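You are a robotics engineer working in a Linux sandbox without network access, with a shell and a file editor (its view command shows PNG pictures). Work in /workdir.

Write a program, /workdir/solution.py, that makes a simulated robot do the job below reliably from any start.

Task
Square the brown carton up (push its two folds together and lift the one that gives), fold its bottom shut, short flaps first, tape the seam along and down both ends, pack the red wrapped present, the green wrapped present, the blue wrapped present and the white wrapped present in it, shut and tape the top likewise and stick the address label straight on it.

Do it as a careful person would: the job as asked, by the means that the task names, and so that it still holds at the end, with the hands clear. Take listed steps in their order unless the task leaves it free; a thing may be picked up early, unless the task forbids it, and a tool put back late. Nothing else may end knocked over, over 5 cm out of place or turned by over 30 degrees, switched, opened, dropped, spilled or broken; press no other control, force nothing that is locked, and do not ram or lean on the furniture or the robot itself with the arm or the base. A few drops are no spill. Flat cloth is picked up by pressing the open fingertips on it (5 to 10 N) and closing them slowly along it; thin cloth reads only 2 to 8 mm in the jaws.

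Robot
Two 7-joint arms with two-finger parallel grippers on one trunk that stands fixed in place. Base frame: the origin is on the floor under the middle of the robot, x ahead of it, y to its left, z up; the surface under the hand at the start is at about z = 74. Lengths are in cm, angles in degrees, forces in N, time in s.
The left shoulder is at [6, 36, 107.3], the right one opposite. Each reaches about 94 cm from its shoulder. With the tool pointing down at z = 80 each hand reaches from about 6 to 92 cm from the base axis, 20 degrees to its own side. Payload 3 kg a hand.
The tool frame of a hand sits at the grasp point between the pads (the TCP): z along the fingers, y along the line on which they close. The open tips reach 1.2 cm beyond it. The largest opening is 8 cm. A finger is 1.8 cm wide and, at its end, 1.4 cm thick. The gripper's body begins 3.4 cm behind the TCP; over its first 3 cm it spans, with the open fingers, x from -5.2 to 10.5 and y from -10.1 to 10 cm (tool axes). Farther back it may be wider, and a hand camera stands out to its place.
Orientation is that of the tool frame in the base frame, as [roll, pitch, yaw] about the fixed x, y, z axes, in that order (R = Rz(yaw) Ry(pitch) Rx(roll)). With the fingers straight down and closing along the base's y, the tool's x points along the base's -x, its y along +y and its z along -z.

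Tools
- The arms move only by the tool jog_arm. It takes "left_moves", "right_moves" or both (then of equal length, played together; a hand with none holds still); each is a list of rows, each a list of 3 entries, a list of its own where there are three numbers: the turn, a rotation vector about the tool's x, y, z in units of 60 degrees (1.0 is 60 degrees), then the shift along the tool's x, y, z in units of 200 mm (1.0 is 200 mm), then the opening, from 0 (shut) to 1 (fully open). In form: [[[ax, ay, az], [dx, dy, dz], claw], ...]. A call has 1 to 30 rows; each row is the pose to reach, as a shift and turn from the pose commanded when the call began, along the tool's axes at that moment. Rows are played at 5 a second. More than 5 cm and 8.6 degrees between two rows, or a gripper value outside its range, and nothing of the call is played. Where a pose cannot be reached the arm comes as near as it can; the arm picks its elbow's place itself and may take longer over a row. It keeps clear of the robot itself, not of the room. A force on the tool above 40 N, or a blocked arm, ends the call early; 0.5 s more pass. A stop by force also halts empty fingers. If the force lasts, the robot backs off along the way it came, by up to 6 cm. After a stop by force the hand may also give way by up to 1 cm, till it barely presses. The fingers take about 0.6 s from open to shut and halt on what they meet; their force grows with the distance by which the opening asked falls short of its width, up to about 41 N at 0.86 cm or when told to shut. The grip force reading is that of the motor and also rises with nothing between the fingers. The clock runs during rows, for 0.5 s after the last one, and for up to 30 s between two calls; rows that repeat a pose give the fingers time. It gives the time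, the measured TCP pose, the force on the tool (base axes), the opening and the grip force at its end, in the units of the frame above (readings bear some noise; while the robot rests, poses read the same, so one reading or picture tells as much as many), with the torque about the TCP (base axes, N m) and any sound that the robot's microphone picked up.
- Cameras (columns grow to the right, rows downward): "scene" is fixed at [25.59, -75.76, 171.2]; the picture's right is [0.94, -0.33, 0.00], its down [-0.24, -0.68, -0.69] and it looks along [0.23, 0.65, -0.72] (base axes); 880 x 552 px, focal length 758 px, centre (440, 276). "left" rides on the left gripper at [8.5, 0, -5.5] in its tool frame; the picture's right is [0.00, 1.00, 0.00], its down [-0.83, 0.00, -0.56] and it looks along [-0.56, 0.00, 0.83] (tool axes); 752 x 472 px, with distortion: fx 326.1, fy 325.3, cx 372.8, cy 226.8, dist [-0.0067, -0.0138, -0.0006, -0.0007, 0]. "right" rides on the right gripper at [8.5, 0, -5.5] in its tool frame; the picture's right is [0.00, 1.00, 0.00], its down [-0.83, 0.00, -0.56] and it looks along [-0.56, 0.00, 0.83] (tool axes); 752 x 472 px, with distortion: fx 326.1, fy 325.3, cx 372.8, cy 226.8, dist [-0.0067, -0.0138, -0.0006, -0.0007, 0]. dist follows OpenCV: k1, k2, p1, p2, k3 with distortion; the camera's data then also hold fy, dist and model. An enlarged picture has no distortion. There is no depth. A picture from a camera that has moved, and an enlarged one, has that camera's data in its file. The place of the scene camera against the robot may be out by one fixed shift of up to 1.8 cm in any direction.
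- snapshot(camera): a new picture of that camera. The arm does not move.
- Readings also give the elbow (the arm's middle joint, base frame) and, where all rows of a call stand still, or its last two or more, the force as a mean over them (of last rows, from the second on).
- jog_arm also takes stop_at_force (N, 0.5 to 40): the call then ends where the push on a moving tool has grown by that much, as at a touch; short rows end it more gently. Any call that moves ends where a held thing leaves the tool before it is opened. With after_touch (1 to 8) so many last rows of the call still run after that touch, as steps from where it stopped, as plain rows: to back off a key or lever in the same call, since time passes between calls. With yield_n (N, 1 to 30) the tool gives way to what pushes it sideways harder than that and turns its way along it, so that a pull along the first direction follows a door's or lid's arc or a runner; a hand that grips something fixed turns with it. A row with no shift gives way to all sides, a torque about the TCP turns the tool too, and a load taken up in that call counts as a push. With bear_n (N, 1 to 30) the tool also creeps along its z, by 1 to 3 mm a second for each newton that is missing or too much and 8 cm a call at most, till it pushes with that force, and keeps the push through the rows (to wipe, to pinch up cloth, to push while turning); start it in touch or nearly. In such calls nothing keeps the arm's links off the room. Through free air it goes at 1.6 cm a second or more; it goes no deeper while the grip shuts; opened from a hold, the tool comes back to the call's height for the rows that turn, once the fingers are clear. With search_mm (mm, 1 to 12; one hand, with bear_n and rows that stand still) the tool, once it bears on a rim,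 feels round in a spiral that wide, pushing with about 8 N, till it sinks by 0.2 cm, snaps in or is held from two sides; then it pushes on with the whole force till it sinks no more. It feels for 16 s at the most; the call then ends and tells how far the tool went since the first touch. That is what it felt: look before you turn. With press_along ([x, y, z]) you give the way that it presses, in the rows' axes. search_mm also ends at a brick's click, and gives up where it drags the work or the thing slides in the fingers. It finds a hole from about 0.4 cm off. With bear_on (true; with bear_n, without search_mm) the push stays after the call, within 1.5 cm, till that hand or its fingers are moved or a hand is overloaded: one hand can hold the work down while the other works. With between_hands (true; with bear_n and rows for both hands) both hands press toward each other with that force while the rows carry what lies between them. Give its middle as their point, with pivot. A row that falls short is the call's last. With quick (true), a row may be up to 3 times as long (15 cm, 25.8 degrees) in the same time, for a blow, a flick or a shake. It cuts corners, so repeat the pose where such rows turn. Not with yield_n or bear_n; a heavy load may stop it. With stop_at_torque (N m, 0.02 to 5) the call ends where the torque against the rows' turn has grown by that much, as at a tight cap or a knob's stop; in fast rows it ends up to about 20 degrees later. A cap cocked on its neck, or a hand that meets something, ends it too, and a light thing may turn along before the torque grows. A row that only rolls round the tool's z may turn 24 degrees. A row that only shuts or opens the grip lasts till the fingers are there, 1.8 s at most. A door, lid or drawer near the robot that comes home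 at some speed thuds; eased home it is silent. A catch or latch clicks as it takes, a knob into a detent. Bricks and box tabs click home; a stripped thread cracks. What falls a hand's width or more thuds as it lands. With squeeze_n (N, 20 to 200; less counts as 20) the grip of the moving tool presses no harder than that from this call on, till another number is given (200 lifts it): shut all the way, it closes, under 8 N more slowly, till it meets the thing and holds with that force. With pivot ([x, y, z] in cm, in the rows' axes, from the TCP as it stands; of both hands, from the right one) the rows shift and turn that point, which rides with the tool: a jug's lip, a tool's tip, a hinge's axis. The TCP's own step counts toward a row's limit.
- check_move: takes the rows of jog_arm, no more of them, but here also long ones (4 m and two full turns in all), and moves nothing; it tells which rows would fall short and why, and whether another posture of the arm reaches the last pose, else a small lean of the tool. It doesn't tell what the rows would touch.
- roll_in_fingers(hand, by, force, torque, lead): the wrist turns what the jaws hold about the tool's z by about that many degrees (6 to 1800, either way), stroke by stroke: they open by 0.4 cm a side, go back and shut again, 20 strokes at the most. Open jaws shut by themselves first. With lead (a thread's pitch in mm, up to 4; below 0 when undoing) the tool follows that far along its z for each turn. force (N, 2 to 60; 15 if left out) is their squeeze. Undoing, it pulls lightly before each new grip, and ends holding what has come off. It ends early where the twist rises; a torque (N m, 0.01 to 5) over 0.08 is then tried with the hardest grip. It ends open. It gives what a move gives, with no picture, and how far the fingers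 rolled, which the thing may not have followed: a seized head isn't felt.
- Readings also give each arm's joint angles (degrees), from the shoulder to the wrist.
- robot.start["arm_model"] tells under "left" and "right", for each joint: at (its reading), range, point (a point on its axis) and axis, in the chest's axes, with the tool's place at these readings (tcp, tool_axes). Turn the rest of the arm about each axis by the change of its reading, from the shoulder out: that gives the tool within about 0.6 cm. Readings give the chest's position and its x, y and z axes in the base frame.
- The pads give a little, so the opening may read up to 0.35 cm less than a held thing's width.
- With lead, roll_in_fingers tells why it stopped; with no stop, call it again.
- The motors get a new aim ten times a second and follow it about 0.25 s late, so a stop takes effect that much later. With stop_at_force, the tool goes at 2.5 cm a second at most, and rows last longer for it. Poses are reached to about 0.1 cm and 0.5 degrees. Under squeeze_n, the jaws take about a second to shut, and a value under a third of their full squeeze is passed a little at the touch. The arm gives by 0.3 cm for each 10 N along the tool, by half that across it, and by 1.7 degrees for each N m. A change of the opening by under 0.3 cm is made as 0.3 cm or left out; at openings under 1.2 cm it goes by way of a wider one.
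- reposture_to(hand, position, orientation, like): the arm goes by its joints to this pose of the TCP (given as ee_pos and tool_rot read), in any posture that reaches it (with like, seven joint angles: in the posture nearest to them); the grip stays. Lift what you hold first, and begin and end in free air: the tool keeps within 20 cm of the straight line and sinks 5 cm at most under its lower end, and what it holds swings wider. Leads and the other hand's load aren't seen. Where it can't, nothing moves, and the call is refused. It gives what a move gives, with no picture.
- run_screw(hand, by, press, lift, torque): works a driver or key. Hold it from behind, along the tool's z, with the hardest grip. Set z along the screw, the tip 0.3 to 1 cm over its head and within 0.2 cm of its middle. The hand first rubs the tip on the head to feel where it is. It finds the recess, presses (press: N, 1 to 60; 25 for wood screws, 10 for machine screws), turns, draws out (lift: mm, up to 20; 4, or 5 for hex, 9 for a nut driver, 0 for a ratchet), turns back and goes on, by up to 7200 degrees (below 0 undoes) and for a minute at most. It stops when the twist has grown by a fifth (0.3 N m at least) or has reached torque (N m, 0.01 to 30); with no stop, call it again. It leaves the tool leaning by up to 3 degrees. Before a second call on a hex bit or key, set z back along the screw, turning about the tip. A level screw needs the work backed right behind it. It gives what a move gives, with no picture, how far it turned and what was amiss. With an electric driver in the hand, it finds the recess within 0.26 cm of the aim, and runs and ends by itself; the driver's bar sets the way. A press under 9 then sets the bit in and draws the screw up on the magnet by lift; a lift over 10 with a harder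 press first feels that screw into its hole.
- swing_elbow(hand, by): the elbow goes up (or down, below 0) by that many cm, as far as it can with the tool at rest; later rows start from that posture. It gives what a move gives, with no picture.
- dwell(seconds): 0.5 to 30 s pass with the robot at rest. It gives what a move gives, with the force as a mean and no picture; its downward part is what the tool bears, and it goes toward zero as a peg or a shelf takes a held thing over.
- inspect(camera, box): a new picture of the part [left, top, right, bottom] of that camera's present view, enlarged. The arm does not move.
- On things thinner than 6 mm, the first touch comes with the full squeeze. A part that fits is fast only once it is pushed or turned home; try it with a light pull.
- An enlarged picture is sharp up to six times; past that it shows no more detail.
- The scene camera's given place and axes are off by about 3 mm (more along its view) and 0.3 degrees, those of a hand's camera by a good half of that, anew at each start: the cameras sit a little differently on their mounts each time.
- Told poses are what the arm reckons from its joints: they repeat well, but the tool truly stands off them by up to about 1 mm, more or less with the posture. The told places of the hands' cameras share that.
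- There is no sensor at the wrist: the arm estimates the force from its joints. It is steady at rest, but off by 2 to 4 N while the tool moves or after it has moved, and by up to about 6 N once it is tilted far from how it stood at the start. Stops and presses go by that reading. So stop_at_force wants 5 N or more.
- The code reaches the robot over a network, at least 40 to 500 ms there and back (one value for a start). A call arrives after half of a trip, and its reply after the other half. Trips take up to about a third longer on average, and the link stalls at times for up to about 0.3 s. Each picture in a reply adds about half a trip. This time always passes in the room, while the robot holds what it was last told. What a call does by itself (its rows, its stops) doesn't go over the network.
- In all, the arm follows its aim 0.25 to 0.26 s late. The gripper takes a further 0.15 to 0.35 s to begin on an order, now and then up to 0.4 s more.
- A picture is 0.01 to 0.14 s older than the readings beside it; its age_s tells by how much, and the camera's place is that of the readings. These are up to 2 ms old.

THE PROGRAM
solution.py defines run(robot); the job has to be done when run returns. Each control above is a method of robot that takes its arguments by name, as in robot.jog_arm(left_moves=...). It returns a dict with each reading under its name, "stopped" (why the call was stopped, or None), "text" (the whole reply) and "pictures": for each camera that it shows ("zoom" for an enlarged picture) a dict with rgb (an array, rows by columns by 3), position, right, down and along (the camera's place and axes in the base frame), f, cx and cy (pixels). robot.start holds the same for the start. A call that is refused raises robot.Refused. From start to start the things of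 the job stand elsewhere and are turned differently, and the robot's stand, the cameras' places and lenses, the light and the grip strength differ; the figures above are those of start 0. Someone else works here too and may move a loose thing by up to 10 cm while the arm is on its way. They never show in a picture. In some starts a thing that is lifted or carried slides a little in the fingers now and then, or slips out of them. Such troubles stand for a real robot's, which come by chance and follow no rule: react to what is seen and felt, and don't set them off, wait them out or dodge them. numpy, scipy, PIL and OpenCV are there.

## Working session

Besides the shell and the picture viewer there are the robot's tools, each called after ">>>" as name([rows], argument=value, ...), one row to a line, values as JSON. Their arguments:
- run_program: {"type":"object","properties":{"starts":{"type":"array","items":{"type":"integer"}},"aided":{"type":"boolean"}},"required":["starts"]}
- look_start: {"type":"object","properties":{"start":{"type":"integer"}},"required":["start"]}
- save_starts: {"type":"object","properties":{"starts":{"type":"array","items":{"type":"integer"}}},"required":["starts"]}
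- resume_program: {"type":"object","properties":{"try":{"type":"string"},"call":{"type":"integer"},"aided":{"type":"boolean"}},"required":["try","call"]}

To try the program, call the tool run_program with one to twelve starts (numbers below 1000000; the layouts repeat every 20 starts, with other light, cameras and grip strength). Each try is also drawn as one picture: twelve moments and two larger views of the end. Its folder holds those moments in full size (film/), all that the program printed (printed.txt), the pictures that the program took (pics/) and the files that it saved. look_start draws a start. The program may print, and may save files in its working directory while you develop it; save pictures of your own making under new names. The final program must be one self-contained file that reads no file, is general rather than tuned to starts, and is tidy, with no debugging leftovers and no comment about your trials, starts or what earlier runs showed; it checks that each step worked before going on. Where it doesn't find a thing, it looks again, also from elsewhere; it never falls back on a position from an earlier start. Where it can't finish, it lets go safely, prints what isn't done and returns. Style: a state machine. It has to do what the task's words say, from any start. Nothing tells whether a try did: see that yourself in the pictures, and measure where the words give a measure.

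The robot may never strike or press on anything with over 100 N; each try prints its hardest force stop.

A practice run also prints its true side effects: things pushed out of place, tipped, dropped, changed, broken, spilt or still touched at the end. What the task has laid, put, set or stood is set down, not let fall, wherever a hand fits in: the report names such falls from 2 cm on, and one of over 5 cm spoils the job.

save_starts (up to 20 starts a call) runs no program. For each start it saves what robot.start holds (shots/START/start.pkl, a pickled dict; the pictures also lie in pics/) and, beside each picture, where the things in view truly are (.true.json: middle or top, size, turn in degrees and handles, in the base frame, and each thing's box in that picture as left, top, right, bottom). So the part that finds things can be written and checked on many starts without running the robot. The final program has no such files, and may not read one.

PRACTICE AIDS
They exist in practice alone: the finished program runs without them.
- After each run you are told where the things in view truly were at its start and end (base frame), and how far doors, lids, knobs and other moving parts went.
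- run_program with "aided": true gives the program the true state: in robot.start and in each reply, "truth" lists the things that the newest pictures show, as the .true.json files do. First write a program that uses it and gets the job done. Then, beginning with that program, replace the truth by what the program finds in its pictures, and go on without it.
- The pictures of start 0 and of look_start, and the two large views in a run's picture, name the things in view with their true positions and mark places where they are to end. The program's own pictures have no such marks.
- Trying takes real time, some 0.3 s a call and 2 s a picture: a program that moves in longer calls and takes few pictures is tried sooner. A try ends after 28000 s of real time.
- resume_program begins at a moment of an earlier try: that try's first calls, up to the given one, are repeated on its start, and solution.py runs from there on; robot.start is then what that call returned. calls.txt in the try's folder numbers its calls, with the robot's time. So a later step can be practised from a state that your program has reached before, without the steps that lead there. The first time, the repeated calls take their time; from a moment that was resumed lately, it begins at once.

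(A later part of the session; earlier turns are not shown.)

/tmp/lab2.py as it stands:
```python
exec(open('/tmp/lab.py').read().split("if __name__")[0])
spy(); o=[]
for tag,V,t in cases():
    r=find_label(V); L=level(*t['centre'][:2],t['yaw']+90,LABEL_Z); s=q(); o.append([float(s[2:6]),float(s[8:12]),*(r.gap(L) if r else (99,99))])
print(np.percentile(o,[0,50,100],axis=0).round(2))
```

```bash
cd /workdir; cat src/p5*.py src/p7*.py
```

```text
# ---------------------------------------------------------------- hand poses

TIP = vec(0, 0, 1.2)
TIP_EDGE = vec(0.9, 0, 1.2)
CAMERA = Pose([8.5, 0, -5.5], np.column_stack([(0, 1, 0), (-0.8268, 0, -0.5625), (-0.5625, 0, 0.8268)]))
WRIST = vec(0, 0, -21)
SIGN = {LEFT: 1, RIGHT: -1}
SHOULDER = {LEFT: vec(6, 36, 107.3), RIGHT: vec(6, -36, 107.3)}
EASY_REACH = (36, 73)


def tool(point, R, opening=None, offset=TIP):
    """The hand pose that puts its fingertips (or another point of it) there."""
    return Pose(np.asarray(point, float) - R @ offset, R, opening)


def facing(pose):
    """The yaw of a hand that points about down."""
    return bearing(-pose.R[:, 0])


def leaning(yaw, lean):
    """Like down(yaw), with the hand leaning away from its camera."""
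    return down(yaw) @ rot(Y, lean)


def aim_camera(position, target, up):
    along = unit(np.subtract(target, position))
    downward = unit(along * (up @ along) - up)
    return Pose(position, np.column_stack([np.cross(downward, along), downward, along])) @ CAMERA.inv()


def within_reach(hand, pose):
    """The pose, shifted on the level if it is too far from the shoulder or too near to it."""
    offset = pose @ WRIST - SHOULDER[hand]
    distance = np.hypot(*offset[:2])
    wanted = np.clip(distance, *np.sqrt(np.maximum(np.square(EASY_REACH) - offset[2] ** 2, 0)))
    return pose.moved(vec(*offset[:2], 0) * (wanted / distance - 1))


def left_wrist_bend(pose):
    """Seen from above, how far the fingers point to the right of the left arm's line; near 0 the wrist locks."""
    return wrap(bearing(pose @ WRIST - SHOULDER[LEFT]) - bearing(pose.R[:, 2]))


def overlook(sign, centre, z, yaw=65):
    """Fingers down beside the centre, on the left (+1) or right, the camera looking across it."""
    return Pose([*(centre[:2] - 13 * heading(-sign * yaw)[:2]), z], down(-sign * yaw), 8)


# In the flat carton's frame; sign +1 is the fold beside the short panel, the one that gives.

FLAT_HALF, FLAT_CREASE = 18.5, vec(3.5, 0, 0.35)
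FOLD_CONTACT = vec(-0.9, 0, 0.5)


def beside_fold(sign, gap, z=1.4):
    return Pose([-sign * (FLAT_HALF + 0.9 + gap), 0, z], down(90 - 90 * sign), 4)


def fold_lifted(angle, preload):
    return beside_fold(1, -preload).moved(22 * vec(1 - cos(angle), 0, sin(angle)))


def folds_opened(sign, corner, roll, tilt):
    """At a fold while the tube, opened to this corner angle, rolls on its lower crease."""
    if sign > 0:
        point = vec(-22 * cos(corner - roll) - 0.5, 0, 22 * sin(corner - roll))
        lean = rot(X, -0.25 * tilt) @ rot(Y, -0.83 * tilt)  # askew, or the left wrist would come straight
    else:
        point, lean = vec(15 * cos(roll) + 0.1, 0, 15 * sin(roll) + 0.5), rot(Y, tilt)
    return tool(FLAT_CREASE + point, lean @ down(90 - 90 * sign), 4, FOLD_CONTACT)


def at_lying_flap(out, rise, pitch=62, opening=5):
    """In a frame on the crease of the lying tube's upper bottom flap, x into the tube."""
    return Pose([-out, 0, rise], rot(Y, -pitch) @ down(-90), opening)


# In the standing carton's frame.

def against_flap(angle, radius, tilt, half_width, face):
    """(inward, up) from the crease of a fingertip that touches a flap's outer (+1) or inner (-1) face."""
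    normal, corner = vec(cos(angle), -sin(angle)), half_width * vec(cos(tilt), sin(tilt))
    on_flap = radius * vec(sin(angle), cos(angle)) - (face + 1) * SKIN * normal
    return on_flap - face * corner * np.clip(3 * normal @ corner, -1, 1)


def at_short(end, y, inward, z):
    """Shut fingers over a short flap."""
    return tool([end * (11 - inward), y, z], rot(Y, 35 * end) @ down(-90), 0)


def push_short(end, y, angle):
    return at_short(end, y, *against_flap(angle, np.interp(angle, (90, 128), (4.5, 4)), 35, 1.4, 1))


def at_long(side, inward, z, tilt):
    return tool([0, side * (7.5 - inward), z + LONG_CREASE], rot(X, -side * tilt) @ down(-90 * side), 0)


def push_long_in(side, angle):
    radius, tilt = np.interp(angle, (-20, 0, 50, 90), (7, 6.5, 6.5, 5)), np.interp(angle, (30, 90), (35, 50))
    return at_long(side, *against_flap(angle, radius, tilt, 0.9, 1), tilt)


def push_long_out(side, angle):
    return at_long(side, *against_flap(angle, 6, 10, 0.9, -1), 10)


def on_long_flap(angle, radius):
    """(distance from the seam, height) of a point on a long flap's outer face."""
    return (HALF_WIDTH - radius * sin(angle) + SKIN * cos(angle),
            LONG_CREASE + radius * cos(angle) + SKIN * sin(angle))


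def pinch_right_flap(angle):
    return Pose([0, -HALF_WIDTH + 5.5 * sin(angle), 5.9], down(0), 4)


def press_short_flaps(x, z, lean):
    """One finger on each short flap, close to the left long flap."""
    return tool([x, 4.4 + z * sin(lean), z], rot(X, -lean) @ down(-90), 8)


def on_long_edge(side, angle, rise=-0.5, tilt=None):
    """Shut fingertips on a long flap's free edge: pushing its face instead would tip the carton over."""
    tilt = tilt or np.interp(angle, (0, 40, 60, 90), (20, 35, 35, 55))
    (y, z), slope = on_long_flap(angle, FLAP - 0.9), max(tilt, 90 - angle)
    return tool([-2.8 * side, side * (y - 0.9 * cos(slope)), z + 0.9 * sin(slope) + rise],
                rot(X, -side * tilt) @ down(-90 * side), 0)


def on_long_flaps(angle, rise=0):
    """At the near end, one finger on each long flap."""
    y, z = on_long_flap(angle, 5.3)
    return tool([-7, 0, z + rise], rot(Y, -15) @ down(0), min(2 * y, 8), TIP_EDGE)


def hold_beside_tape(rise):
    return tool([5, 4.5, LID + rise], rot(X, -25) @ down(-90), 5, TIP_EDGE)


GUN_GRIP = Pose([-4.1, -1.77, 0], leaning(0, 8), 0)
GUN_BESIDE_WALL = -(HALF_WIDTH + SKIN + 4)


def gun_raised(share):
    """In the frame in which the gun lies: raised about its nose and rolled, so that it does not sag in the jaws."""
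    R, nose = rot(Y, 20 * share) @ rot(X, 55 * share), GUN_ROLLER - 2.9 * Z
    return tool(nose + np.hypot(*R[:2, 2]) * Z, R, offset=nose)


def gun_way(first, last):
    """The gun's frames from one to the other, with its roller on a straight line."""
    roller = Pose(GUN_ROLLER)
    return [(first @ roller).toward(last @ roller, share) @ roller.inv() for share in np.linspace(0, 1, 7)]


def gun_on_lid(x, rise, tilt, y=0):
    """The gun's frame with its roller's axis at x on the seam, the handle tilted toward -x."""
    return tool([x, y, LID + rise], rot(Y, -tilt) @ np.column_stack([-Z, X, -Y]), offset=GUN_ROLLER)


def on_gun_roll(gun, yaw, lean):
    """Shut fingertips on top of the roll of a gun that lies flat, leans or stands on its rim."""
    top = min(2.6 / max(abs(gun.R[2, 2]), 0.1), 5.4 / max(np.hypot(*gun.R[:2, 2]), 0.1))
    hub = gun @ (GUN_HUB.mean(0) * (1, 1, 0))
    return tool(hub + top * Z, rot(np.cross(hub - SHOULDER[RIGHT], Z), lean) @ down(yaw), 0)


def on_gun_tail(lean, twist, back=0):
    """In the gun's frame: at the end of its handle, where the gun can swing between the pads."""
    return tool([-13.2, -1.77, 0], leaning(0, lean) @ rot(Z, twist), 6, (0.4 + back) * Z)


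def lay_by_tail(slope, lean, twist):
    """In the frame in which the gun is to lie: its nose is on the table and its handle this far from upright."""
    rise = 29.6 * cos(slope) + 3.1 * sin(slope) - 2.9
    return Pose([15.4 - 28.6 * sin(slope), -1.77, rise], leaning(0, lean) @ rot(Z, twist), 0)


FLIP_GRIP_Z, FLIP_Z, FLIP_END_Z = TABLE + 11.2, TABLE + 18.5, TABLE + 6.7


def squeeze_wall(side, z, turn, gap, yaw=0):
    """Open fingertips on a long wall of a carton turned about its cross axis; z counts from the frame."""
    tilt, carton = 15 * cos(turn), Pose([0, 0, z], rot(Z, yaw) @ rot(Y, turn))
    point = [0, side * (HALF_WIDTH + SKIN + gap + 0.9 * abs(sin(tilt))), 0]
    return carton @ tool(point, rot(X, -side * (90 - tilt)) @ down(-90 * side), 8)


def lay_label(skew, angle, opening=0, back=0):
    """Holding the label's near end while the rest, standing on its far end, is tipped to this angle."""
    bend = [5.2 - 7.6 * cos(angle), 3.6, LID + 7.6 * sin(angle)]
    held = tool(bend, rot(Y, skew / 5 - 38 - 12 * angle / 57) @ down(-90), opening, TIP + (2.4 + back) * Z)
    return held @ tool(TIP, rot(Y, skew), opening)


def under_label(skew, inward, rise, opening):
    """In the label's frame, with the lower finger's tip this far past its free end, the hand skewed to the left."""
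    return tool([LABEL[0, 0] + inward, 0, rise], rot(Y, -50) @ leaning(-90, skew), opening, TIP - opening / 2 * Y)


# ---------------------------------------------------------------- the robot

class Trouble(Exception):
    """A step did not work."""


class Slip(Trouble):
    """What a hand carried has left it."""


class Arms:
    """Moves the hands through poses in the base frame and keeps their readings."""

    def __init__(self, robot):
        self.robot, self.sounds, self.table_colour = robot, [], {}
        self.read(robot.start)
        self.aim, self.trail, self.stopped = dict(self.pose), [], set()

    def read(self, reply):
        self.sounds += str(reply.get('heard') or '').replace(',', ' ').split()
        if 'left_ee_pos' in reply:
            self.pose = {hand: Pose(reply[f'{hand}_ee_pos'],
                                    Rotation.from_euler('xyz', reply[f'{hand}_tool_rot'], degrees=True).as_matrix(),
                                    reply[f'{hand}_opening']) for hand in HANDS}
            self.force = {hand: np.array(reply[f'{hand}_force']) for hand in HANDS}
            self.squeeze = {hand: reply[f'{hand}_grasp_force'] for hand in HANDS}
            self.joints = {hand: np.array(reply[f'{hand}_joint angles']) for hand in HANDS}

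    def call(self, tool_name, **arguments):
        try:
            reply = getattr(self.robot, tool_name)(**arguments)
        except self.robot.Refused as refusal:
            raise Trouble(f'{tool_name} was refused: {refusal}')
        self.read(reply)
        return reply

    def rows(self, paths, step, turn):
        """The hands' paths in step with each other, cut into rows of at most step cm and turn degrees."""
        rows = [dict(self.aim)]
        for index in range(max(map(len, paths.values()))):
            start = rows[-1]
            goal = {**start, **{hand: path[min(index, len(path) - 1)] for hand, path in paths.items()}}
            count = int(np.ceil(max(max(np.divide(start[hand].gap(goal[hand]), (step, turn))) for hand in paths)
                                - 1e-6)) or 1
            rows += [{hand: start[hand].toward(goal[hand], share) for hand in HANDS}
                     for share in np.arange(1, count + 1) / count]
        return rows[1:]

    def move(self, left=None, right=None, step=3.5, turn=8, **options):
        """Go through these poses; True if stop_at_force ended the move at a touch."""
        paths = {hand: path if isinstance(path, list) else [path]
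                 for hand, path in zip(HANDS, (left, right)) if path is not None}
        rows = self.rows(paths, step, turn)
        for part in np.array_split(rows, -(-len(rows) // 30)):
            moves = {f'{hand}_moves': [self.jog_row(hand, row[hand]) for row in part] for hand in paths}
            reply = self.call('jog_arm', **moves, **options)
            problem = reply['stopped'] or next((key for key in reply if 'out of reach' in key), None)
            passed = [self.aim, *part]
            if not problem:
                self.trail += passed[:-1]
                self.aim = dict(part[-1])
                continue
            nearest = np.argmin([sum(row[hand].gap(self.pose[hand])[0] for hand in paths) for row in passed])
            self.trail += passed[:nearest]
            self.stopped.update(HANDS)
            self.aim = {hand: self.pose[hand].jaws(passed[nearest][hand].opening) for hand in HANDS}
            if 'as much as was asked' in problem:
                return True
            raise (Slip if 'left the tool' in problem else Trouble)(problem.split(';')[0])
        return False

    def jog_row(self, hand, pose):
        change = self.aim[hand].inv() @ pose
        return [(rotvec(change.R) / 60).tolist(), (change.p / 20).tolist(), float(np.clip(pose.opening / 8, 0, 1))]

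    def move_both(self, frame, pose_of, stations, **options):
        """Mirrored moves: pose_of(sign, *station) in the frame, for each station in turn."""
        return self.move(**{hand: [frame @ pose_of(sign, *np.atleast_1d(station)) for station in stations]
                            for hand, sign in SIGN.items()}, **options)

    def travel(self, above, **goals):
        """Up to this height, across, and down to the goals in free air, where an aim lost in a stop is set right."""
        self.move(**{hand: [self.aim[hand].up(max(above - self.aim[hand].p[2], 0)),
                            goal.up(max(above - goal.p[2], 0)), goal] for hand, goal in goals.items()})
        for hand in self.stopped & set(goals):
            self.aim[hand] = self.pose[hand].jaws(goals[hand].opening)
        self.stopped -= set(goals)

    @contextmanager
    def carrying(self):
        """Should a move fail in here, what the hands still hold is taken back the way it came."""
        self.trail = []
        try:
            yield
        except Trouble as trouble:
            if self.trail and not isinstance(trouble, Slip):
                self.move(**{hand: [row[hand] for row in self.trail[::-1]] for hand in HANDS}, stop_at_force=25)
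            raise

    def withdraw(self, hand, height):
        """Open the fingers if they hold something, feel back along them and rise to this height."""
        aim, width = self.aim[hand], self.pose[hand].opening
        if aim.p[2] < height - 1:
            if aim.opening < width - 0.1:
                self.grip(hand, width + 1.5)
            self.move(**{hand: self.aim[hand].moved(-6 * aim.R[:, 2])}, stop_at_force=15)
            self.move(**{hand: self.aim[hand].up(max(height - self.aim[hand].p[2], 0))}, step=1.5)

    def grip(self, hand, opening, **options):
        """The opening that the fingers come to."""
        self.move(**{hand: self.aim[hand].jaws(opening)}, **options)
        return self.pose[hand].opening

    def unwind(self):
        """With the fingers down in free air: bring arms that have wound themselves up back to elbow up."""
        for hand, sign in SIGN.items():
            aim, third = self.aim[hand], 10 + 10 * sign
            if abs(self.joints[hand][2] - third) > 25 or abs(self.joints[hand][4]) > 60:
                like = [0, 10, third, 115, 0, 55, float(sign * facing(aim) + 20)]
                self.call('reposture_to', hand=hand, position=aim.p.tolist(), like=like,
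                          orientation=Rotation.from_matrix(aim.R).as_euler('xyz', degrees=True).tolist())

    def look(self, hand, hidden=()):
        other = LEFT if hand == RIGHT else RIGHT
        picture = self.call('snapshot', camera=hand)['pictures'][hand]
        view = View(picture, hand_at(self.pose[hand])[:3] + hand_at(self.pose[other]) + list(hidden))
        if hand not in self.table_colour:
            self.table_colour[hand] = view.table_colour()
        view.balance(self.table_colour[hand])
        return view
```

```bash
cd /workdir; cat src/p1*.py src/p4*.py src/p6*.py
```

```text
"""Square, tape, pack and label a carton with two arms. Units: cm, degrees, N."""
from collections import Counter, namedtuple
from contextlib import contextmanager
from copy import copy

import cv2
import numpy as np
from scipy.spatial.transform import Rotation

LEFT, RIGHT = HANDS = ('left', 'right')
X, Y, Z = np.eye(3)
TABLE = 74.0


# ---------------------------------------------------------------- geometry

def vec(*values):
    return np.array(values, float)


def unit(v):
    return np.asarray(v, float) / np.linalg.norm(v)


def sin(angle):
    return np.sin(np.radians(angle))


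def cos(angle):
    return np.cos(np.radians(angle))


def wrap(angle, period=360):
    return (angle + period / 2) % period - period / 2


def heading(angle):
    return vec(cos(angle), sin(angle), 0)


def bearing(v):
    return np.degrees(np.arctan2(v[1], v[0]))


def rot(axis, angle):
    x, y, z = unit(axis)
    cross = np.array([[0, -z, y], [z, 0, -x], [-y, x, 0]])
    return np.eye(3) + sin(angle) * cross + (1 - cos(angle)) * cross @ cross


def rotvec(R):
    return np.degrees(Rotation.from_matrix(R).as_rotvec())


def down(yaw=0):
    """Fingers straight down, the hand camera looking along the heading yaw."""
    return np.column_stack([-heading(yaw), heading(yaw + 90), -Z])


class Pose:
    """A rigid frame, for a hand also with an opening. `pose @ other` maps poses, points or lists of them."""

    def __init__(self, p, R=np.eye(3), opening=None):
        self.p, self.R, self.opening = np.array(p, float), R, opening

    def __matmul__(self, other):
        if isinstance(other, list):
            return [self @ item for item in other]
        if isinstance(other, Pose):
            return Pose(self.p + self.R @ other.p, self.R @ other.R, other.opening)
        return np.asarray(other, float) @ self.R.T + self.p

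    @property
    def yaw(self):
        return bearing(self.R[:, 0])

    def inv(self):
        return Pose(-self.R.T @ self.p, self.R.T)

    def jaws(self, opening):
        return Pose(self.p, self.R, opening)

    def moved(self, shift):
        return Pose(self.p + shift, self.R, self.opening)

    def up(self, rise):
        return self.moved(Z * rise)

    def at_height(self, z):
        return self.up(z - self.p[2])

    def toward(self, other, share):
        turn = Rotation.from_rotvec(np.radians(share * rotvec(self.R.T @ other.R)))
        opening = self.opening
        if opening is not None and other.opening is not None:
            opening += share * (other.opening - opening)
        return Pose(self.p + share * (other.p - self.p), self.R @ turn.as_matrix(), opening)

    def gap(self, other):
        return np.linalg.norm(self.p - other.p), np.linalg.norm(rotvec(self.R.T @ other.R))


def level(x, y, yaw, z=TABLE):
    return Pose([x, y, z], rot(Z, yaw))


def box(xs, ys, zs):
    return np.array([(x, y, z) for x in xs for y in ys for z in zs], float)


def drum(x, y, radius, zs):
    return np.array([(x + radius * cos(a), y + radius * sin(a), z) for z in zs for a in range(0, 360, 15)])


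def climb(score, start, steps, rounds=4):
    """Pattern search for the highest score, halving the steps after each round."""
    best, steps = np.array(start, float), np.array(steps, float)
    top = score(best)
    for _ in range(rounds):
        moves = [sign * step for step in np.diag(steps) if step.any() for sign in (1, -1)]
        for _ in range(25):
            before = top
            for move in moves:
                value = score(best + move)
                if value > top:
                    best, top = best + move, value
            if top == before:
                break
        steps /= 2
    return best, top


# ---------------------------------------------------------------- the carton
# Its frame lies in the middle of the upper short creases, x along the long walls. Flap angles count inward
# from upright. Side +1 is the long flap at +y, end +1 the short flap at +x.

HALF_LENGTH, HALF_WIDTH, SKIN, FLAP = 11.2, 7.7, 0.2, 7.5
LONG_CREASE, LID, FLUTES_PER_CM = 0.35, 0.6, 1.3
ON_FLAPS, ON_BOTTOM = TABLE + 17.3, TABLE + 9.95


class Carton:
    """The standing carton: its frame, its shear and the angles of its upper flaps."""

    def __init__(self, frame, shear=0, long=(0, 0), short=(0, 0)):
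        self.frame, self.shear = frame, shear
        self.long, self.short = dict(zip((1, -1), long)), dict(zip((1, -1), short))

    @classmethod
    def of(cls, params, z):
        return cls(level(*params[:3], z), params[3], params[4:6], params[6:8])

    def params(self):
        return vec(*self.frame.p[:2], self.frame.yaw, self.shear, *self.long.values(), *self.short.values())

    def flap(self, index, angle):
        """(frame, solid) of an upper flap at this angle: the long ones at +y and -y, the short ones at +x and -x."""
        sign, across = (1, -1)[index % 2], heading(90 - self.shear)
        crease, axis, half_width = ((sign * HALF_WIDTH * across + LONG_CREASE * Z, -sign * X, 11) if index < 2
                                    else (sign * HALF_LENGTH * X, sign * across, 7.3))
        frame = Pose(crease, rot(axis, -angle) @ np.column_stack([axis, np.cross(Z, axis), Z]))
        return self.frame @ frame, box((-half_width, half_width), (-SKIN, SKIN), (0, FLAP))

    def parts(self):
        """(frame, solid) of the body and the flaps."""
        body = box((-HALF_LENGTH - SKIN, HALF_LENGTH + SKIN), (-HALF_WIDTH - SKIN, HALF_WIDTH + SKIN),
                   (TABLE - self.frame.p[2], LONG_CREASE)) @ np.array([X, heading(90 - self.shear), Z])
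        return [(self.frame, body)] + [self.flap(*flap) for flap in enumerate(self.params()[4:])]

    def solids(self):
        return [frame @ solid for frame, solid in self.parts()]

    def between_short_flaps(self, y):
        """The x of the middle of the gap between the short flaps."""
        return FLAP * (sin(self.short[-1]) - sin(self.short[1])) / 2 + y * sin(np.clip(self.shear, -3, 3))

    def placed(self, frame):
        return Carton(frame, self.shear, self.long.values(), self.short.values())


def flutes(view, frame, solid):
    """How strongly the flutes of the card, which show only in a cut edge, show along this flap's free edge."""
    if unit(frame.inv() @ view.position - FLAP * Z)[2] < 0.1:
        return 0
    x = np.linspace(-1, 1, 4)[:, None] * (solid[-1, 0] - 2.8) + np.linspace(-2.3, 2.3, 47)
    light = sample(view.light, view.project(frame @ (x[..., None] * X + FLAP * Z)))
    light = (light - light.mean(1, keepdims=True)) * np.hanning(47)
    finer, at, coarser = (abs(np.mean(light * np.exp(2j * np.pi * x * (FLUTES_PER_CM + detuning)), 1))
                          for detuning in (0.45, 0, -0.45))
    return np.median(4 * at - 2 * (finer + coarser))


def flap_angle(views, carton, index):
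    """A flap hardly shows in the silhouette, so its free edge is sought; where none shows, the belief stands."""
    belief, angles = carton.params()[4 + index], np.arange(-80 if index < 2 else -12, 80, 1.5)
    if index >= 2 and min(carton.long.values()) > 26:
        return belief
    scores = [sum(flutes(view, *carton.flap(index, angle)) for view in views) for angle in angles]
    return angles[np.argmax(scores)] if max(scores) > (0.05 if belief > 75 else 0.02) else belief


def fit_carton(views, guess):
    """The carton near this guess that fills the most cardboard in the pictures, and how well it matches."""
    def carton(params):
        return Carton.of(params, guess.frame.p[2])

    def fitted(params, spread):
        return fit(views, cardboard, lambda p: carton(p).solids(), params, spread)
    params, _ = fitted(guess.params(), (3, 3, 8, 0, 0, 0, 0, 0))
    for _ in range(3):
        outlined, match = fitted(params, (0.5, 0.5, 2, 4, 6, 6, 6, 6))
        params = np.r_[outlined[:4], [flap_angle(views, carton(outlined), index) for index in range(4)]]
        if abs(params - outlined).max() < 8:
            break
    return carton(params), match


def taped_share(views, frame):
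    """How much of the seam shows the tape, which is warmer in colour than the card on either side of it."""
    points = frame @ box(np.arange(-10, 10.1, 1), (-5, -0.7, 0.7, 5), (LID,)).reshape(-1, 4, 3)
    taped = []
    for view in views:
        warm = sample(view.warm, view.project(points))
        taped.append(warm[:, 1:3].min(1) - warm[:, ::3].mean(1) > 0.25)
    return np.mean(np.any(taped, 0))


def find_inside(views, name, frame):
    """About where in the carton's frame a present shows inside it, None if it does not."""
    grid, points = box(np.arange(-44, 45) / 4, np.arange(-30, 31) / 4, (-5,)).reshape(89, 61, 3), []
    for view in views:
        paper = sample(wrapping(view, name), view.project(frame @ grid)) > 0
        points += list(grid[cv2.erode(np.uint8(paper), np.ones((5, 5)), borderValue=0) > 0])
    return np.mean(points, 0) if len(points) > 20 else None


def best_carton(views, guesses):
    """The first guess whose long flaps show their cut edges once it is fitted, else the last."""
    for guess in guesses:
        carton, match = fit_carton(views, guess)
        if sum(flutes(view, *flap) for view in views for flap in carton.parts()[1:3]) > 0.1:
            break
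    return carton if match > 0.6 else None


def lying_solid(x, y, yaw, corner):
    """The carton as a tube on its front wall, opened to this corner angle; x, y is that wall's middle."""
    lean = 2 * HALF_WIDTH * vec(cos(corner), 0, sin(corner))
    wall = box((-HALF_LENGTH - 0.1, HALF_LENGTH + 0.1), (-12.5, 12.5), (0,))
    return level(x, y, yaw) @ np.vstack([wall, wall + lean + 2 * SKIN * Z])


def find_lying_carton(views, flat):
    """(x, y, yaw, corner angle) of the opened tube that was this flat carton."""
    start = (*(flat @ vec(-7.5, 0, 0))[:2], flat.yaw, 65)
    params, match = fit(views, cardboard, lambda p: [lying_solid(*p)], start, (3, 3, 8, 12))
    return params if match > 0.6 and params[3] > 35 else None


# ---------------------------------------------------------------- room to work in

WALL = box((0, 120), (0, 50), (0, 100))
LEAFLET = box((0, 15), (-21, 21), (0, 28.2))


def cloud(solids):
    """Points about 1.5 cm apart on the lines between each solid's corners, as far as they are low enough to hit."""
    points = []
    for solid in solids:
        first, second = np.triu_indices(len(solid))
        shares = np.linspace(0, 1, 7)[:, None, None]
        points.append((solid[first] * shares + solid[second] * (1 - shares)).reshape(-1, 3))
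    points = np.concatenate(points)
    rim = np.concatenate(solids)
    points = np.vstack([rim, points[np.unique(np.floor(points / 2.5), axis=0, return_index=True)[1]]])
    return points[points[:, 2] < TABLE + 30]


def clearances(points, things):
    """Distance of the points from each (frame, solid), below 0 inside it."""
    distances = []
    for frame, solid in things:
        local = frame.inv() @ points
        beyond = np.maximum(solid.min(0) - local, local - solid.max(0))
        if solid is GUN_ROLL:
            beyond = np.c_[np.hypot(*(local - solid.mean(0))[:, :2].T) - 5.4, beyond[:, 2]]
        distances.append((np.linalg.norm(np.maximum(beyond, 0), axis=1) + np.minimum(beyond.max(1), 0)).min())
    return np.array(distances)


def room_beside(carton, grasp):
    """How far a hand that comes down to this pose stays from the carton."""
    return clearances(cloud(hand_at(grasp) + hand_at(grasp.up(4))), carton.parts()).min()


def wrist_strain(pose):
    """Small while the left wrist is well within its range."""
    turn = wrap(facing(pose) + 55)
    return (turn / 130) ** 8 + abs(turn) / 1000


class Scene:
    """Where the things around the carton are."""

    def __init__(self):
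        self.edge = self.right_end = self.left_end = None
        self.leaflet = self.gun = self.gun_home = self.label = self.feeder = self.board = None
        self.presents = {}

    def small_things(self):
        things = [(self.feeder, FEEDER), (self.label, UNDER_LABEL), (self.board, BOARD)]
        things += [(self.gun, part) for part in (GUN_HANDLE, GUN_ROLL, GUN_NOSE)]
        things += [(present.frame, present_solid(present.size)) for present in self.presents.values() if present]
        return [(frame, solid) for frame, solid in things if frame is not None]

    def obstacles(self):
        things = self.small_things() + [(level(0, self.left_end, 0), WALL)]
        if self.leaflet:
            things.append((self.leaflet @ Pose([0, 0, 0], rot(Y, LEAFLET_LEAN)), LEAFLET))
        return things

    def crowding(self, points, carton=None, room=2.5):
        return np.sum(np.maximum(room - clearances(points, self.obstacles() + (carton.parts() if carton else [])), 0) ** 2)

    def best_place(self, poses, solids, yaws, wish, lacks=lambda frame: ()):
        """(x, y, yaw) of a level frame in which these (hand, pose) pairs and solids have room and easy reach."""
        points = cloud(solids + [solid for _, pose in poses for solid in hand_at(pose)])
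        wrists = np.array([pose @ WRIST for _, pose in poses])
        shoulders = np.array([SHOULDER[hand] for hand, _ in poses])

        def comfort(p):
            frame = level(*p, 0)
            reach = np.linalg.norm(frame @ wrists - shoulders, axis=1)
            from_other = np.hypot(*(frame @ wrists - shoulders * (1, -1, 1))[:, :2].T)
            excess = vec((EASY_REACH[0] - reach.min()) / 5, 30 - reach.min(), (reach.max() - EASY_REACH[1]) / 3,
                         26 - from_other.min(), self.edge + 15 - p[0], yaws[0] - p[2], p[2] - yaws[1], *lacks(frame))
            detour = np.sum(((p - wish) / (30, 30, 60)) ** 2)
            return -self.crowding(frame @ points) - np.sum(np.maximum(excess, 0) ** 2) - detour
        starts = [start for yaw in np.linspace(*yaws, 4) for start in sorted(
            box(self.edge + np.arange(15, 30, 4), wish[1] + np.arange(-16, 17, 4), (yaw,)), key=comfort)[-2:]]
        return max((climb(comfort, start, (2, 2, 4), 3) for start in starts), key=lambda result: result[1])[0]

    def place_for_squaring(self, flat):
        table = level(0, 0, 0)
        poses = [(hand, table @ beside_fold(sign, 1)) for hand, sign in SIGN.items()]
        poses.append((LEFT, level(-1, -5, 90, TABLE + 14) @ at_lying_flap(12, 0)))
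        return level(*self.best_place(poses, [table @ FLAT], (-95, -72), vec(*flat.p[:2], -85)))

    def risk(self, poses, carton):
        """Under 1 if the right arm has room and reach for these poses."""
        solids, excess = [], []
        for pose in poses:
            wrist, hand = pose @ WRIST, hand_at(pose)
            reach, elbow = np.linalg.norm(wrist - SHOULDER[RIGHT]), (wrist + SHOULDER[RIGHT]) / 2 + 6 * Z
            solids += hand + [np.vstack([end + 5 * CORNERS for end in (wrist, elbow)])]
            excess += [3 * (TABLE + 0.3 - np.concatenate(hand)[:, 2].min()), (33 - reach) / 2, reach - 76,
                       (abs(wrap(facing(pose) - 40)) - 130) / 5, 20 * (0.6 + pose.R[2, 2])]
        return self.crowding(cloud(solids), carton, 1.2) + np.sum(np.maximum(excess, 0) ** 2)

    def safest(self, options, poses_of, carton):
        """The option with the most upright hand among those that are safe, None if there is none."""
        options = sorted(options, key=lambda option: poses_of(*option)[0].R[2, 2])
        return next((option for option in options if self.risk(poses_of(*option), carton) < 1), None)

    def pull_for(self, gun, carton):
        """How to shift a fallen gun: off its rim, out from behind the carton, or toward its place."""
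        away, solids = -carton.frame.R[:, 1], gun_solids(gun)
        if abs(gun.R[2, 2]) < 0.5:
            side = -8 * unit(gun.R[:, 2] * (1, 1, 0))
            return min((side, -side), key=lambda way: self.crowding(cloud(solids) + way, carton, 1) - way @ side / 50)
        beside = min((np.concatenate(solids) - carton.frame.p) @ away)
        if beside < 10:
            return away * (14 - beside)
        way = (self.gun_home.p - gun.p) * (1, 1, 0)
        way += away * max(18 - beside - way @ away, 0)
        return way * min(1, 15 / np.linalg.norm(way))

    def place_on_board(self, yaw, grip, size, carton):
        """The frame with the most room for a present that the left hand holds at this pose within it."""
        def cost(place):
            solids = hand_at(place @ grip) + [place @ present_solid(size)]
            return self.crowding(cloud(solids), carton, 3) + wrist_strain(place @ grip)
        return min((level(*(self.board @ point)[:2], yaw + turn, TABLE + BOARD[-1, 2])
                    for point in box((-5.5, 0, 5.5), (-4.5, 0, 4.5), (0,)) for turn in (0, -45, 45)), key=cost)

    def way_to_slide(self, flat, goal):
        """Frames of the flat carton on a way that bends round what it would meet."""
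        outline = cloud([FLAT])

        def way(bend):
            return [flat.toward(goal, share).moved(vec(*bend, 0) * sin(180 * share))
                    for share in np.linspace(0, 1, 13)[1:]]
        bend, _ = climb(lambda b: -sum(self.crowding(frame @ outline) for frame in way(b)) - b @ b / 4,
                        (0, 0), (2, 2), 2)
        return way(bend)

    def place_for_taping(self, z, wish):
        """For the bottom, with the carton on its flaps, there must also be room to turn it over."""
        frame = level(0, 0, 0, z)
        guns = frame @ [gun_on_lid(*station) for station in (
            (14, -6, 0, GUN_BESIDE_WALL), (14, -6, 0), (12.4, 2.8, 0), (-13.2, -1.8, 66), (-13.2, 1.2, 55),
            (-12, -5, 66), (-15, -5, 30), (-15, -4, 10, GUN_BESIDE_WALL))]
        poses = [(RIGHT, gun @ GUN_GRIP) for gun in guns]
        solids = [solid for gun in guns for solid in gun_solids(gun)] + [drum(0, 0, 14, (TABLE, TABLE + 8))]
        if z == ON_FLAPS:
            poses += [(hand, squeeze_wall(sign, height, turn, 1.5)) for hand, sign in SIGN.items()
                      for height, turn in ((FLIP_GRIP_Z, 0), (FLIP_END_Z, 180))]
            solids.append(box((-11, 11), (-15.5, 15.5), (TABLE + 6, TABLE + 10)))

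        to_gun = unit((self.gun_home @ GUN_GRIP @ WRIST - SHOULDER[RIGHT]) * (1, 1, 0))

        def lacks(place):
            """Room for the gun's handle beside the right shoulder, and for the right arm beside the left wrist."""
            handle, wrist = place @ guns[3] @ GUN_TAIL, place @ frame @ on_long_flaps(90) @ WRIST
            return (2 * ((12.5 if z == ON_FLAPS else 9.5) - np.hypot(*(handle - SHOULDER[RIGHT])[:2])),
                    20 - np.cross(to_gun, wrist - SHOULDER[RIGHT])[2])
        return level(*self.best_place(poses, solids, (0, 21 if z == ON_FLAPS else 28), vec(*wish[:2], 15), lacks), z)
```

```bash
cd /workdir; cat dev/probe.py; cat dev/lab2.py; cat dev/gap.py; cat tools/tr.sh tools/last.sh tools/ed.sh
```

```text
"""Instrumentation around dev/main.py: log.txt (calls), brief.txt (states, estimates vs truth), look_N.pkl, state_N.pkl."""
import sys, glob, pickle, shutil, time, traceback, os, numpy as np
import main as M
from gap import armgap
from main import *
class S: state=''; n=0; t=0; truth={}; now={}; elbow=0; looks=[]; minm=(99,'')
LOG=open('log.txt','a'); BR=open('brief.txt','a')
def log(*a): print(*a,file=LOG,flush=True)
def brief(*a): print(*a,file=BR,flush=True); log('==',*a)
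r1=lambda v,d=1: str(np.round(np.asarray(v,float),d).tolist()).replace(' ','')
ri=lambda v: str(np.round(np.asarray(v,float)).astype(int).tolist()).replace(' ','')
RANGE=np.array([[-164,164],[-99,99],[-164,164],[6,174],[-164,164],[-33,179],[-209,119]])
def key(t): return t['name']+(str(t['size'][0]) if t['name']=='wrapped present' else '')
call0=Arms.call
def call(self,name,**k):
    S.n+=1; f=sys._getframe(1); where=[]
    while f:
        if isinstance(f.f_locals.get('self'),Job) and f.f_code.co_name not in('run','f'): where.append('%s:%d'%(f.f_code.co_name,f.f_lineno))
        f=f.f_back
    try: r=call0(self,name,**k)
    except Trouble as e: brief(f'#{S.n} REFUSED',where[:2],str(e)[:200]); raise
    S.t=r.get('t',S.t)
    if r.get('truth'): S.now={key(t):t for t in r['truth']}; S.truth.update(S.now)
    if name in('snapshot','inspect'): log(f'#{S.n} {name} {k.get("camera")}',' '.join(where[:2])); return r
    hands=[h for h in HANDS if h+'_moves' in k or k.get('hand')==h]
    extra=[str(r['stopped'])[:130]] if r.get('stopped') else []
    extra+=[k_+':'+str(v)[:120] for k_,v in r.items() if 'out of reach' in k_ or k_=='heard' and v]
    o=[f'#{S.n} t{S.t:.0f}',name[:3] if name!='jog_arm' else '',' '.join(where[:2])]
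    for h in hands:
        if S.state=='tape' and h==RIGHT: o.append('roller'+r1(S.job.carton.frame.inv()@self.pose[h]@GUN_GRIP.inv()@GUN_ROLLER-LID*Z,2)+'FK'+ri(self.force[h]@S.job.carton.frame.R)+('B' if 'bear_n' in k else '')+'M'+r1(np.array(r['right_moment'])@S.job.carton.frame.R,2))
        o.append(f'| {h[0]}{r1(self.pose[h].p)} F{ri(self.force[h])} o{self.pose[h].opening} g{r[h+"_grasp_force"]:.0f} q{ri(self.joints[h])}')
        m=np.minimum(self.joints[h]-RANGE[:,0],RANGE[:,1]-self.joints[h])
        if m.min()<S.minm[0]: S.minm=(round(m.min()),f'{h[0]}J{m.argmin()+1}#{S.n}')
    g=armgap(self.joints[LEFT],self.joints[RIGHT])
    if g[0]<2.5: extra.append('armgap %.1f %s'%g)
    S.elbow=max(S.elbow,r['left_elbow'][1]); log(*o,*extra)
    odd=[e for e in extra if 'as much as was asked' not in e and not set(e[6:].replace(',',' ').split())<={'rip','snap'}]
    big=[h[0]+ri(self.force[h]) for h in HANDS if np.linalg.norm(self.force[h])>19]
    if odd or big: brief(f'#{S.n}',where[:2],*odd,*big)
    return r
Arms.call=call
from gap import gap as handgap
rows0=Arms.rows
def rows(self,paths,step,turn):
    R=rows0(self,paths,step,turn); worst=(3,'')
    for row in R[::2]+R[-1:]:
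        p={**self.aim,**row}
        if p[LEFT].gap(p[RIGHT])[0]<32: worst=min(worst,handgap(p[LEFT],p[RIGHT],worst[0]))
    if worst[0]<2.2 and 'fold_short' not in S.state: brief(f'#{S.n+1} gap',*worst)
    return R
Arms.rows=rows
look0=Arms.look
def look(self,hand,hidden=()):
    v=look0(self,hand,hidden); v.n=S.n
    pickle.dump(dict(hand=hand,pose=self.pose,hidden=list(hidden),colour=self.table_colour[hand],truth=S.now,position=v.position),open(f'look_{S.n}.pkl','wb'))
    return v
Arms.look=look
def true_carton(T,like):
    try:
        f=vec(*T['brown carton']['centre']); yaw=T['brown carton']['yaw']; th=T['brown carton left wall']['now']
        b=vec(*T['brown carton back wall']['centre']); c=(f+b)/2
    except KeyError: return None
    return c,wrap(yaw-like,180)+like,th
def flaps(T,z):
    e='bottom' if z>88 else 'top'
    return ri([T.get(f'brown carton {w} {e} flap',{}).get('now',999) for w in('front','back','left','right')])
fit0=M.fit_carton
def fitc(views,guess):
    c,m=fit0(views,guess); c.match=m; S.last=c; return c,m
M.fit_carton=fitc
best0=M.best_carton
def best(views,guesses):
    S.last=None; S.area=-1e9; got=best0(views,guesses); c=S.last; m=c.match; p=c.params(); T=S.truth; tc=true_carton(T,p[2])
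    o=[f' #{S.n} carton',r1(p[:3]),'z%.0f'%c.frame.p[2],'sh%.0f'%p[3],'L'+ri(p[4:6]),'S'+ri(p[6:]),'m%.2f'%m]
    if tc: o+=['| err',r1(c.frame.R.T@(c.frame.p-tc[0]-4.7*Z)),'%.1f'%(p[2]-tc[1]),'th%.0f'%tc[2],flaps(T,c.frame.p[2])]
    brief(*o); pickle.dump(dict(looks=[v.n for v in views],guesses=guesses,got=c,truth=dict(T)),open(f'fit_{S.n}.pkl','wb')); return got
M.best_carton=best
def spy(name,truth):
    f0=getattr(M,name)
    def f(*a,**k):
        r=r0=f0(*a,**k)
        if isinstance(r,Present):
            if not np.allclose(r.size,PRESENTS[a[1]]): brief('  tumbled',a[1],r.size)
            r=r.frame
        try: e=truth(r,*a)
        except Exception as x: e=''
        if e is not None: brief(f' #{S.n}',name,a[1] if name=='find_present' else '','NONE' if r is None else (r1([*r.p[:2],r.yaw]) if isinstance(r,Pose) else r1(r)),e)
        return r0
    setattr(M,name,f)
def off(r,k,turn=0,per=360,d=(0,0,0),quiet=True):
    t=S.truth[k]; c=level(*t['centre'][:2],t['yaw'])@vec(*d)
    if r is None: return 'true'+r1(t['centre'])+str(t['yaw'])+' tilt'+str(t.get('tilt'))
    e=[r.p[0]-c[0],r.p[1]-c[1],wrap(r.yaw-t['yaw']-turn,per)]
    return None if quiet and max(map(abs,e[:2]))<0.5 and abs(e[2])<2.5 else 'err'+r1(e)+' z%.1f'%t['centre'][2]
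spy('find_flat_carton',lambda r,*a: off(r,'brown carton',d=(7.5,0,0),quiet=False))
spy('find_lying_carton',lambda r,*a: r1(S.truth['brown carton']['centre'])+str(S.truth['brown carton']['yaw'])+' th%.0f'%S.truth['brown carton left wall']['now'])
spy('find_gun',lambda r,*a: off(r,'red tape gun'))
spy('find_label',lambda r,*a: off(r,'address label',90))
spy('find_label_on_lid',lambda r,*a: off(r,'address label',90,180,quiet=False)+' tilt%d'%S.truth['address label']['tilt'])
spy('find_present',lambda r,v,n,*a: off(r,'wrapped present%.1f'%PRESENTS[n][0],0,90 if n=='green' else 180))
fallen0=M.find_fallen_gun
def fallen(views,guess=None):
    t0=time.time(); g=fallen0(views,guess); t=S.truth.get('red tape gun')
    brief(f' #{S.n} fallen','NONE' if g is None else r1(g.p)+' x'+r1(g.R[:,0],2)+' z'+r1(g.R[:,2],2),'true',t and (t['centre'],t['yaw'],t.get('tilt')),[v.n for v in views],'%.0fs'%(time.time()-t0)); return g
M.find_fallen_gun=fallen
def stowed(job):
    K=job.carton.frame.at_height(TABLE); o=[]
    for n,s in PRESENTS.items():
        t=S.truth.get('wrapped present%.1f'%s[0])
        if t and (f'pack the {n} present' in job.done or n==job.unpacked()[0]): o.append(n[0]+r1(K.inv()@vec(*t['centre']))+'t%d'%t['tilt'])
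    return ' '.join(o)
STATES='survey slide_carton square stand_up fold_short_flaps fold_long_flaps hold_flaps_shut take_gun fetch_gun tape check_taped turn_over open_long_flaps pack take_out raise_long_flaps take_label stick_label park look_again'.split()
SOURCE=None
class Stop(BaseException): pass
def run(robot,stop=None,states=STATES,first=None):
    shutil.copy(M.__file__,'main_used.py'); job=S.job=Job(robot); state='survey'; t0=time.time()
    S.t=robot.start['t']
    if S.t>0.5:
        for f in sorted(glob.glob('/workdir/runs/*/state_*_*.pkl'),key=os.path.getmtime,reverse=True):
            if abs(float(f[:-4].split('_')[-1])-S.t)<1.5 and (not SOURCE or SOURCE in f):
                d=pickle.load(open(f,'rb'))
                if all(d['arms']['pose'][h].gap(job.arms.pose[h])[0]<0.3 for h in HANDS): break
        else: raise SystemExit('no saved state')
        job.__dict__.update(d['job']); job.arms.__dict__.update(d['arms']); S.n=d['n']; S.truth=d['truth']; state=first or d['state']
    def wrap_state(name):
        f0=getattr(Job,name)
        def f(self):
            pickle.dump(dict(job={k:v for k,v in self.__dict__.items() if k!='arms'},arms={k:v for k,v in self.arms.__dict__.items() if k!='robot'},n=S.n,truth=S.truth,state=name),open('state_%d_%.1f.pkl'%(S.n,S.t),'wb'))
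            brief(f'>{name} #{S.n} t{S.t:.0f}',stowed(self) if name in('raise_long_flaps','take_label','take_out') or name=='pack' and self.lifted else '')
            S.state=name
            if stop and stop(name,self): raise Stop
            try: return f0(self)
            except Trouble as e: brief(f'TROUBLE #{S.n}',name,str(e)[:150]); raise
        f.__name__=name; setattr(Job,name,f)
    for name in states: wrap_state(name)
    try: job.run(getattr(job,state))
    except Stop: pass
    except Exception: brief(traceback.format_exc()[-900:]); raise
    finally: brief(f'END #{S.n} t{S.t:.0f} real{time.time()-t0:.0f} elbow{S.elbow:.0f}/{job.scene.left_end or 0:.0f} margin{S.minm} done{len(job.done)}')

# ---- deliberate drops, to practise the recoveries
def sabotage(robot,presents=0,gun=None,plan=None):
    rng=np.random.default_rng(int(abs(np.sum(robot.start['pictures']['left']['rgb'][::7,::7].astype(int))))+int(time.time()))
    names=list(rng.permutation(list(PRESENTS))[:presents])
    D={n:('across',rng.uniform(5,22)) if rng.random()<0.6 else ('down',rng.uniform(10,24)) for n in names}
    if gun: D['gun']=(gun,rng.choice(['out','back']),rng.uniform(0.05,0.95))
    if plan: D=dict(plan)
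    brief('sabotage',D); call1=Arms.call
    def call(self,name,**k):
        job=S.job; hit=None
        if name=='jog_arm':
            f=sys._getframe(1); stack=[]
            while f: stack.append(f.f_code.co_name); f=f.f_back
            def poses(h): return [self.aim[h]@Pose(20*np.array(s),Rotation.from_rotvec(np.radians(60*np.array(t))).as_matrix()) for t,s,c in k[h+'_moves']]
            n=job.unpacked()[0] if job.unpacked() else None
            if S.state=='pack' and n in D and 'left_moves' in k and self.aim[LEFT].opening==0 and self.pose[LEFT].opening>2.5:
                kind,v=D[n]
                for i,p in enumerate(poses(LEFT)):
                    r=np.hypot(*(p.p-job.carton.frame.p)[:2])
                    if p.p[2]>TABLE+8 and (r<v if kind=='across' else r<4 and p.p[2]<TABLE+v): hit=(LEFT,i,n,p); break
            if 'gun' in D and 'carry_gun' in stack and job.end==D['gun'][0] and ('put_gun_back' in stack)==(D['gun'][1]=='back'):
                i=int(D['gun'][2]*len(k['right_moves'])); hit=(RIGHT,i,'gun',poses(RIGHT)[i])
        if not hit: return call1(self,name,**k)
        h,i,n,p=hit; del D[n]; rows=k[h+'_moves']; w=min((self.pose[h].opening+1.0)/8,1); j=max(i-3,0)
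        rows=rows[:j]+[[r[0],r[1],w] for r in rows[j:i+2]]; rows+=[rows[-1]]*3
        r=dict(call1(self,name,**{h+'_moves':rows[:30]})); call1(self,name,**{h+'_moves':[[[0,0,0],[0,0,0],0.0]]})
        brief('DROP',n,'at K',r1(job.carton.frame.at_height(TABLE).inv()@p.p),'o',self.pose[h].opening)
        r['stopped']='stopped in row %d (%s hand): the held thing left the tool'%(i,h); return r
    Arms.call=call
import probe, main as M
from main import *
from probe import S, brief, r1, ri
def tell(job,tag,hand=LEFT):
    job.arms.look(hand); t=S.now.get('address label')
    if not t: brief(tag,'unseen'); return None
    K=job.carton.frame@Pose(LID*Z); brief(tag,'K',r1(K.inv()@vec(*t['centre'])),'z',r1(np.array(t['foot_top_z'])-K.p[2]),'tilt',t['tilt'],'yaw%.0f'%wrap(t['yaw']+90-K.yaw,180),'F',ri(job.arms.force[LEFT]@K.R)); return t
def run(robot,exp):
    def stick_label(self):
        arms, frame, skew = self.arms, self.carton.frame, self.skew
        arms.move(left=frame @ lay_label(skew, 57).up(8), step=2.5)
        arms.move(left=frame @ lay_label(skew, 57).up(1), step=1.5)
        exp(self,arms,frame,skew,lambda tag:tell(self,tag))
        raise probe.Stop
    Job.stick_label=stick_label
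    probe.SOURCE='067_'
    probe.run(robot)
from main import *
from scipy.optimize import nnls
NAMES='f1 f2 body box cam wrist'.split()
def dist(A,B):
    D=(A[:,None]-B[None]).reshape(-1,3)
    w,_=nnls(np.vstack([D.T,1e3*np.ones(len(D))]),vec(0,0,0,1e3),maxiter=3000); return np.linalg.norm(w@D/w.sum())
def gap(L,R,limit=6):
    best=(limit,'')
    for a,A in zip(NAMES,hand_at(L)):
        for b,B in zip(NAMES,hand_at(R)):
            ca,cb=A.mean(0),B.mean(0); u=unit(cb-ca)
            if (B@u).min()-(A@u).max()>best[0]: continue
            d=dist(A[::2] if a=='wrist' else A,B[::2] if b=='wrist' else B)
            if d<best[0]: best=(round(d,1),a+'-'+b)
    return best
import pickle
AM=pickle.load(open('/workdir/shots/0/start.pkl','rb'))['arm_model']
def joints_at(h,q):
    m=AM[h]; R=np.eye(3); p=np.zeros(3); P=[];A=[]
    for i in range(7):
        a=unit(m['axis'][i]); c=np.array(m['point'][i]); P.append(R@c+p+vec(0,0,107.28)); A.append(R@a)
        Q=rot(a,q[i]-m['at'][i]); p=p+R@(c-Q@c); R=R@Q
    return np.array(P),np.array(A),Pose(R@np.array(m['tcp'])+p+vec(0,0,107.28),R@np.array(m['tool_axes']).T,4)
def links(h,q):
    P,A,T=joints_at(h,q); z=T.R[:,2]
    return dict(upper=np.array([P[1],P[3]]),fore=np.array([P[3],P[5]-20*A[4]*np.sign(A[4]@(P[5]-P[3])),P[5]]),j6=np.array([P[5]-4*A[5],P[5]+4*A[5],T.p-21*z]),j7=np.array([T.p-26*z,T.p-14*z]),cam=hand_at(T)[4],body=hand_at(T)[2])
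RAD=dict(upper=6.5,fore=6,j6=5,j7=4.5,cam=0,body=0)
def armgap(ql,qr):
    L,R=links(LEFT,ql),links(RIGHT,qr)
    return min((round(dist(L[a],R[b])-RAD[a]-RAD[b],1),a+'-'+b) for a in L for b in R if RAD[a]+RAD[b]>0)
#!/bin/bash
# log lines before the n-th TROUBLE of a run: tr.sh run [n] [lines before]
N=$(grep "^TROUBLE" $1/brief.txt | sed -n "${2:-1}p" | cut -d' ' -f2)
grep "^#" $1/log.txt | grep -B${3:-5} -A${4:-0} -m1 "^$N " | sed 's/the force on the tool passed its limit at//; s/(the readings are from after the stop).*//; s/the force on the tool changed by as much as was asked.*/touch/; s/out of reach, approached as far as the arm can//' | cut -c1-240
#!/bin/bash
ls -d /workdir/runs/* | tail -1
#!/bin/bash
cd /workdir/tools && python3 -c "import sys; sys.path.insert(0,'.'); exec(open('/tmp/ed.py').read())" && bash build.sh
```

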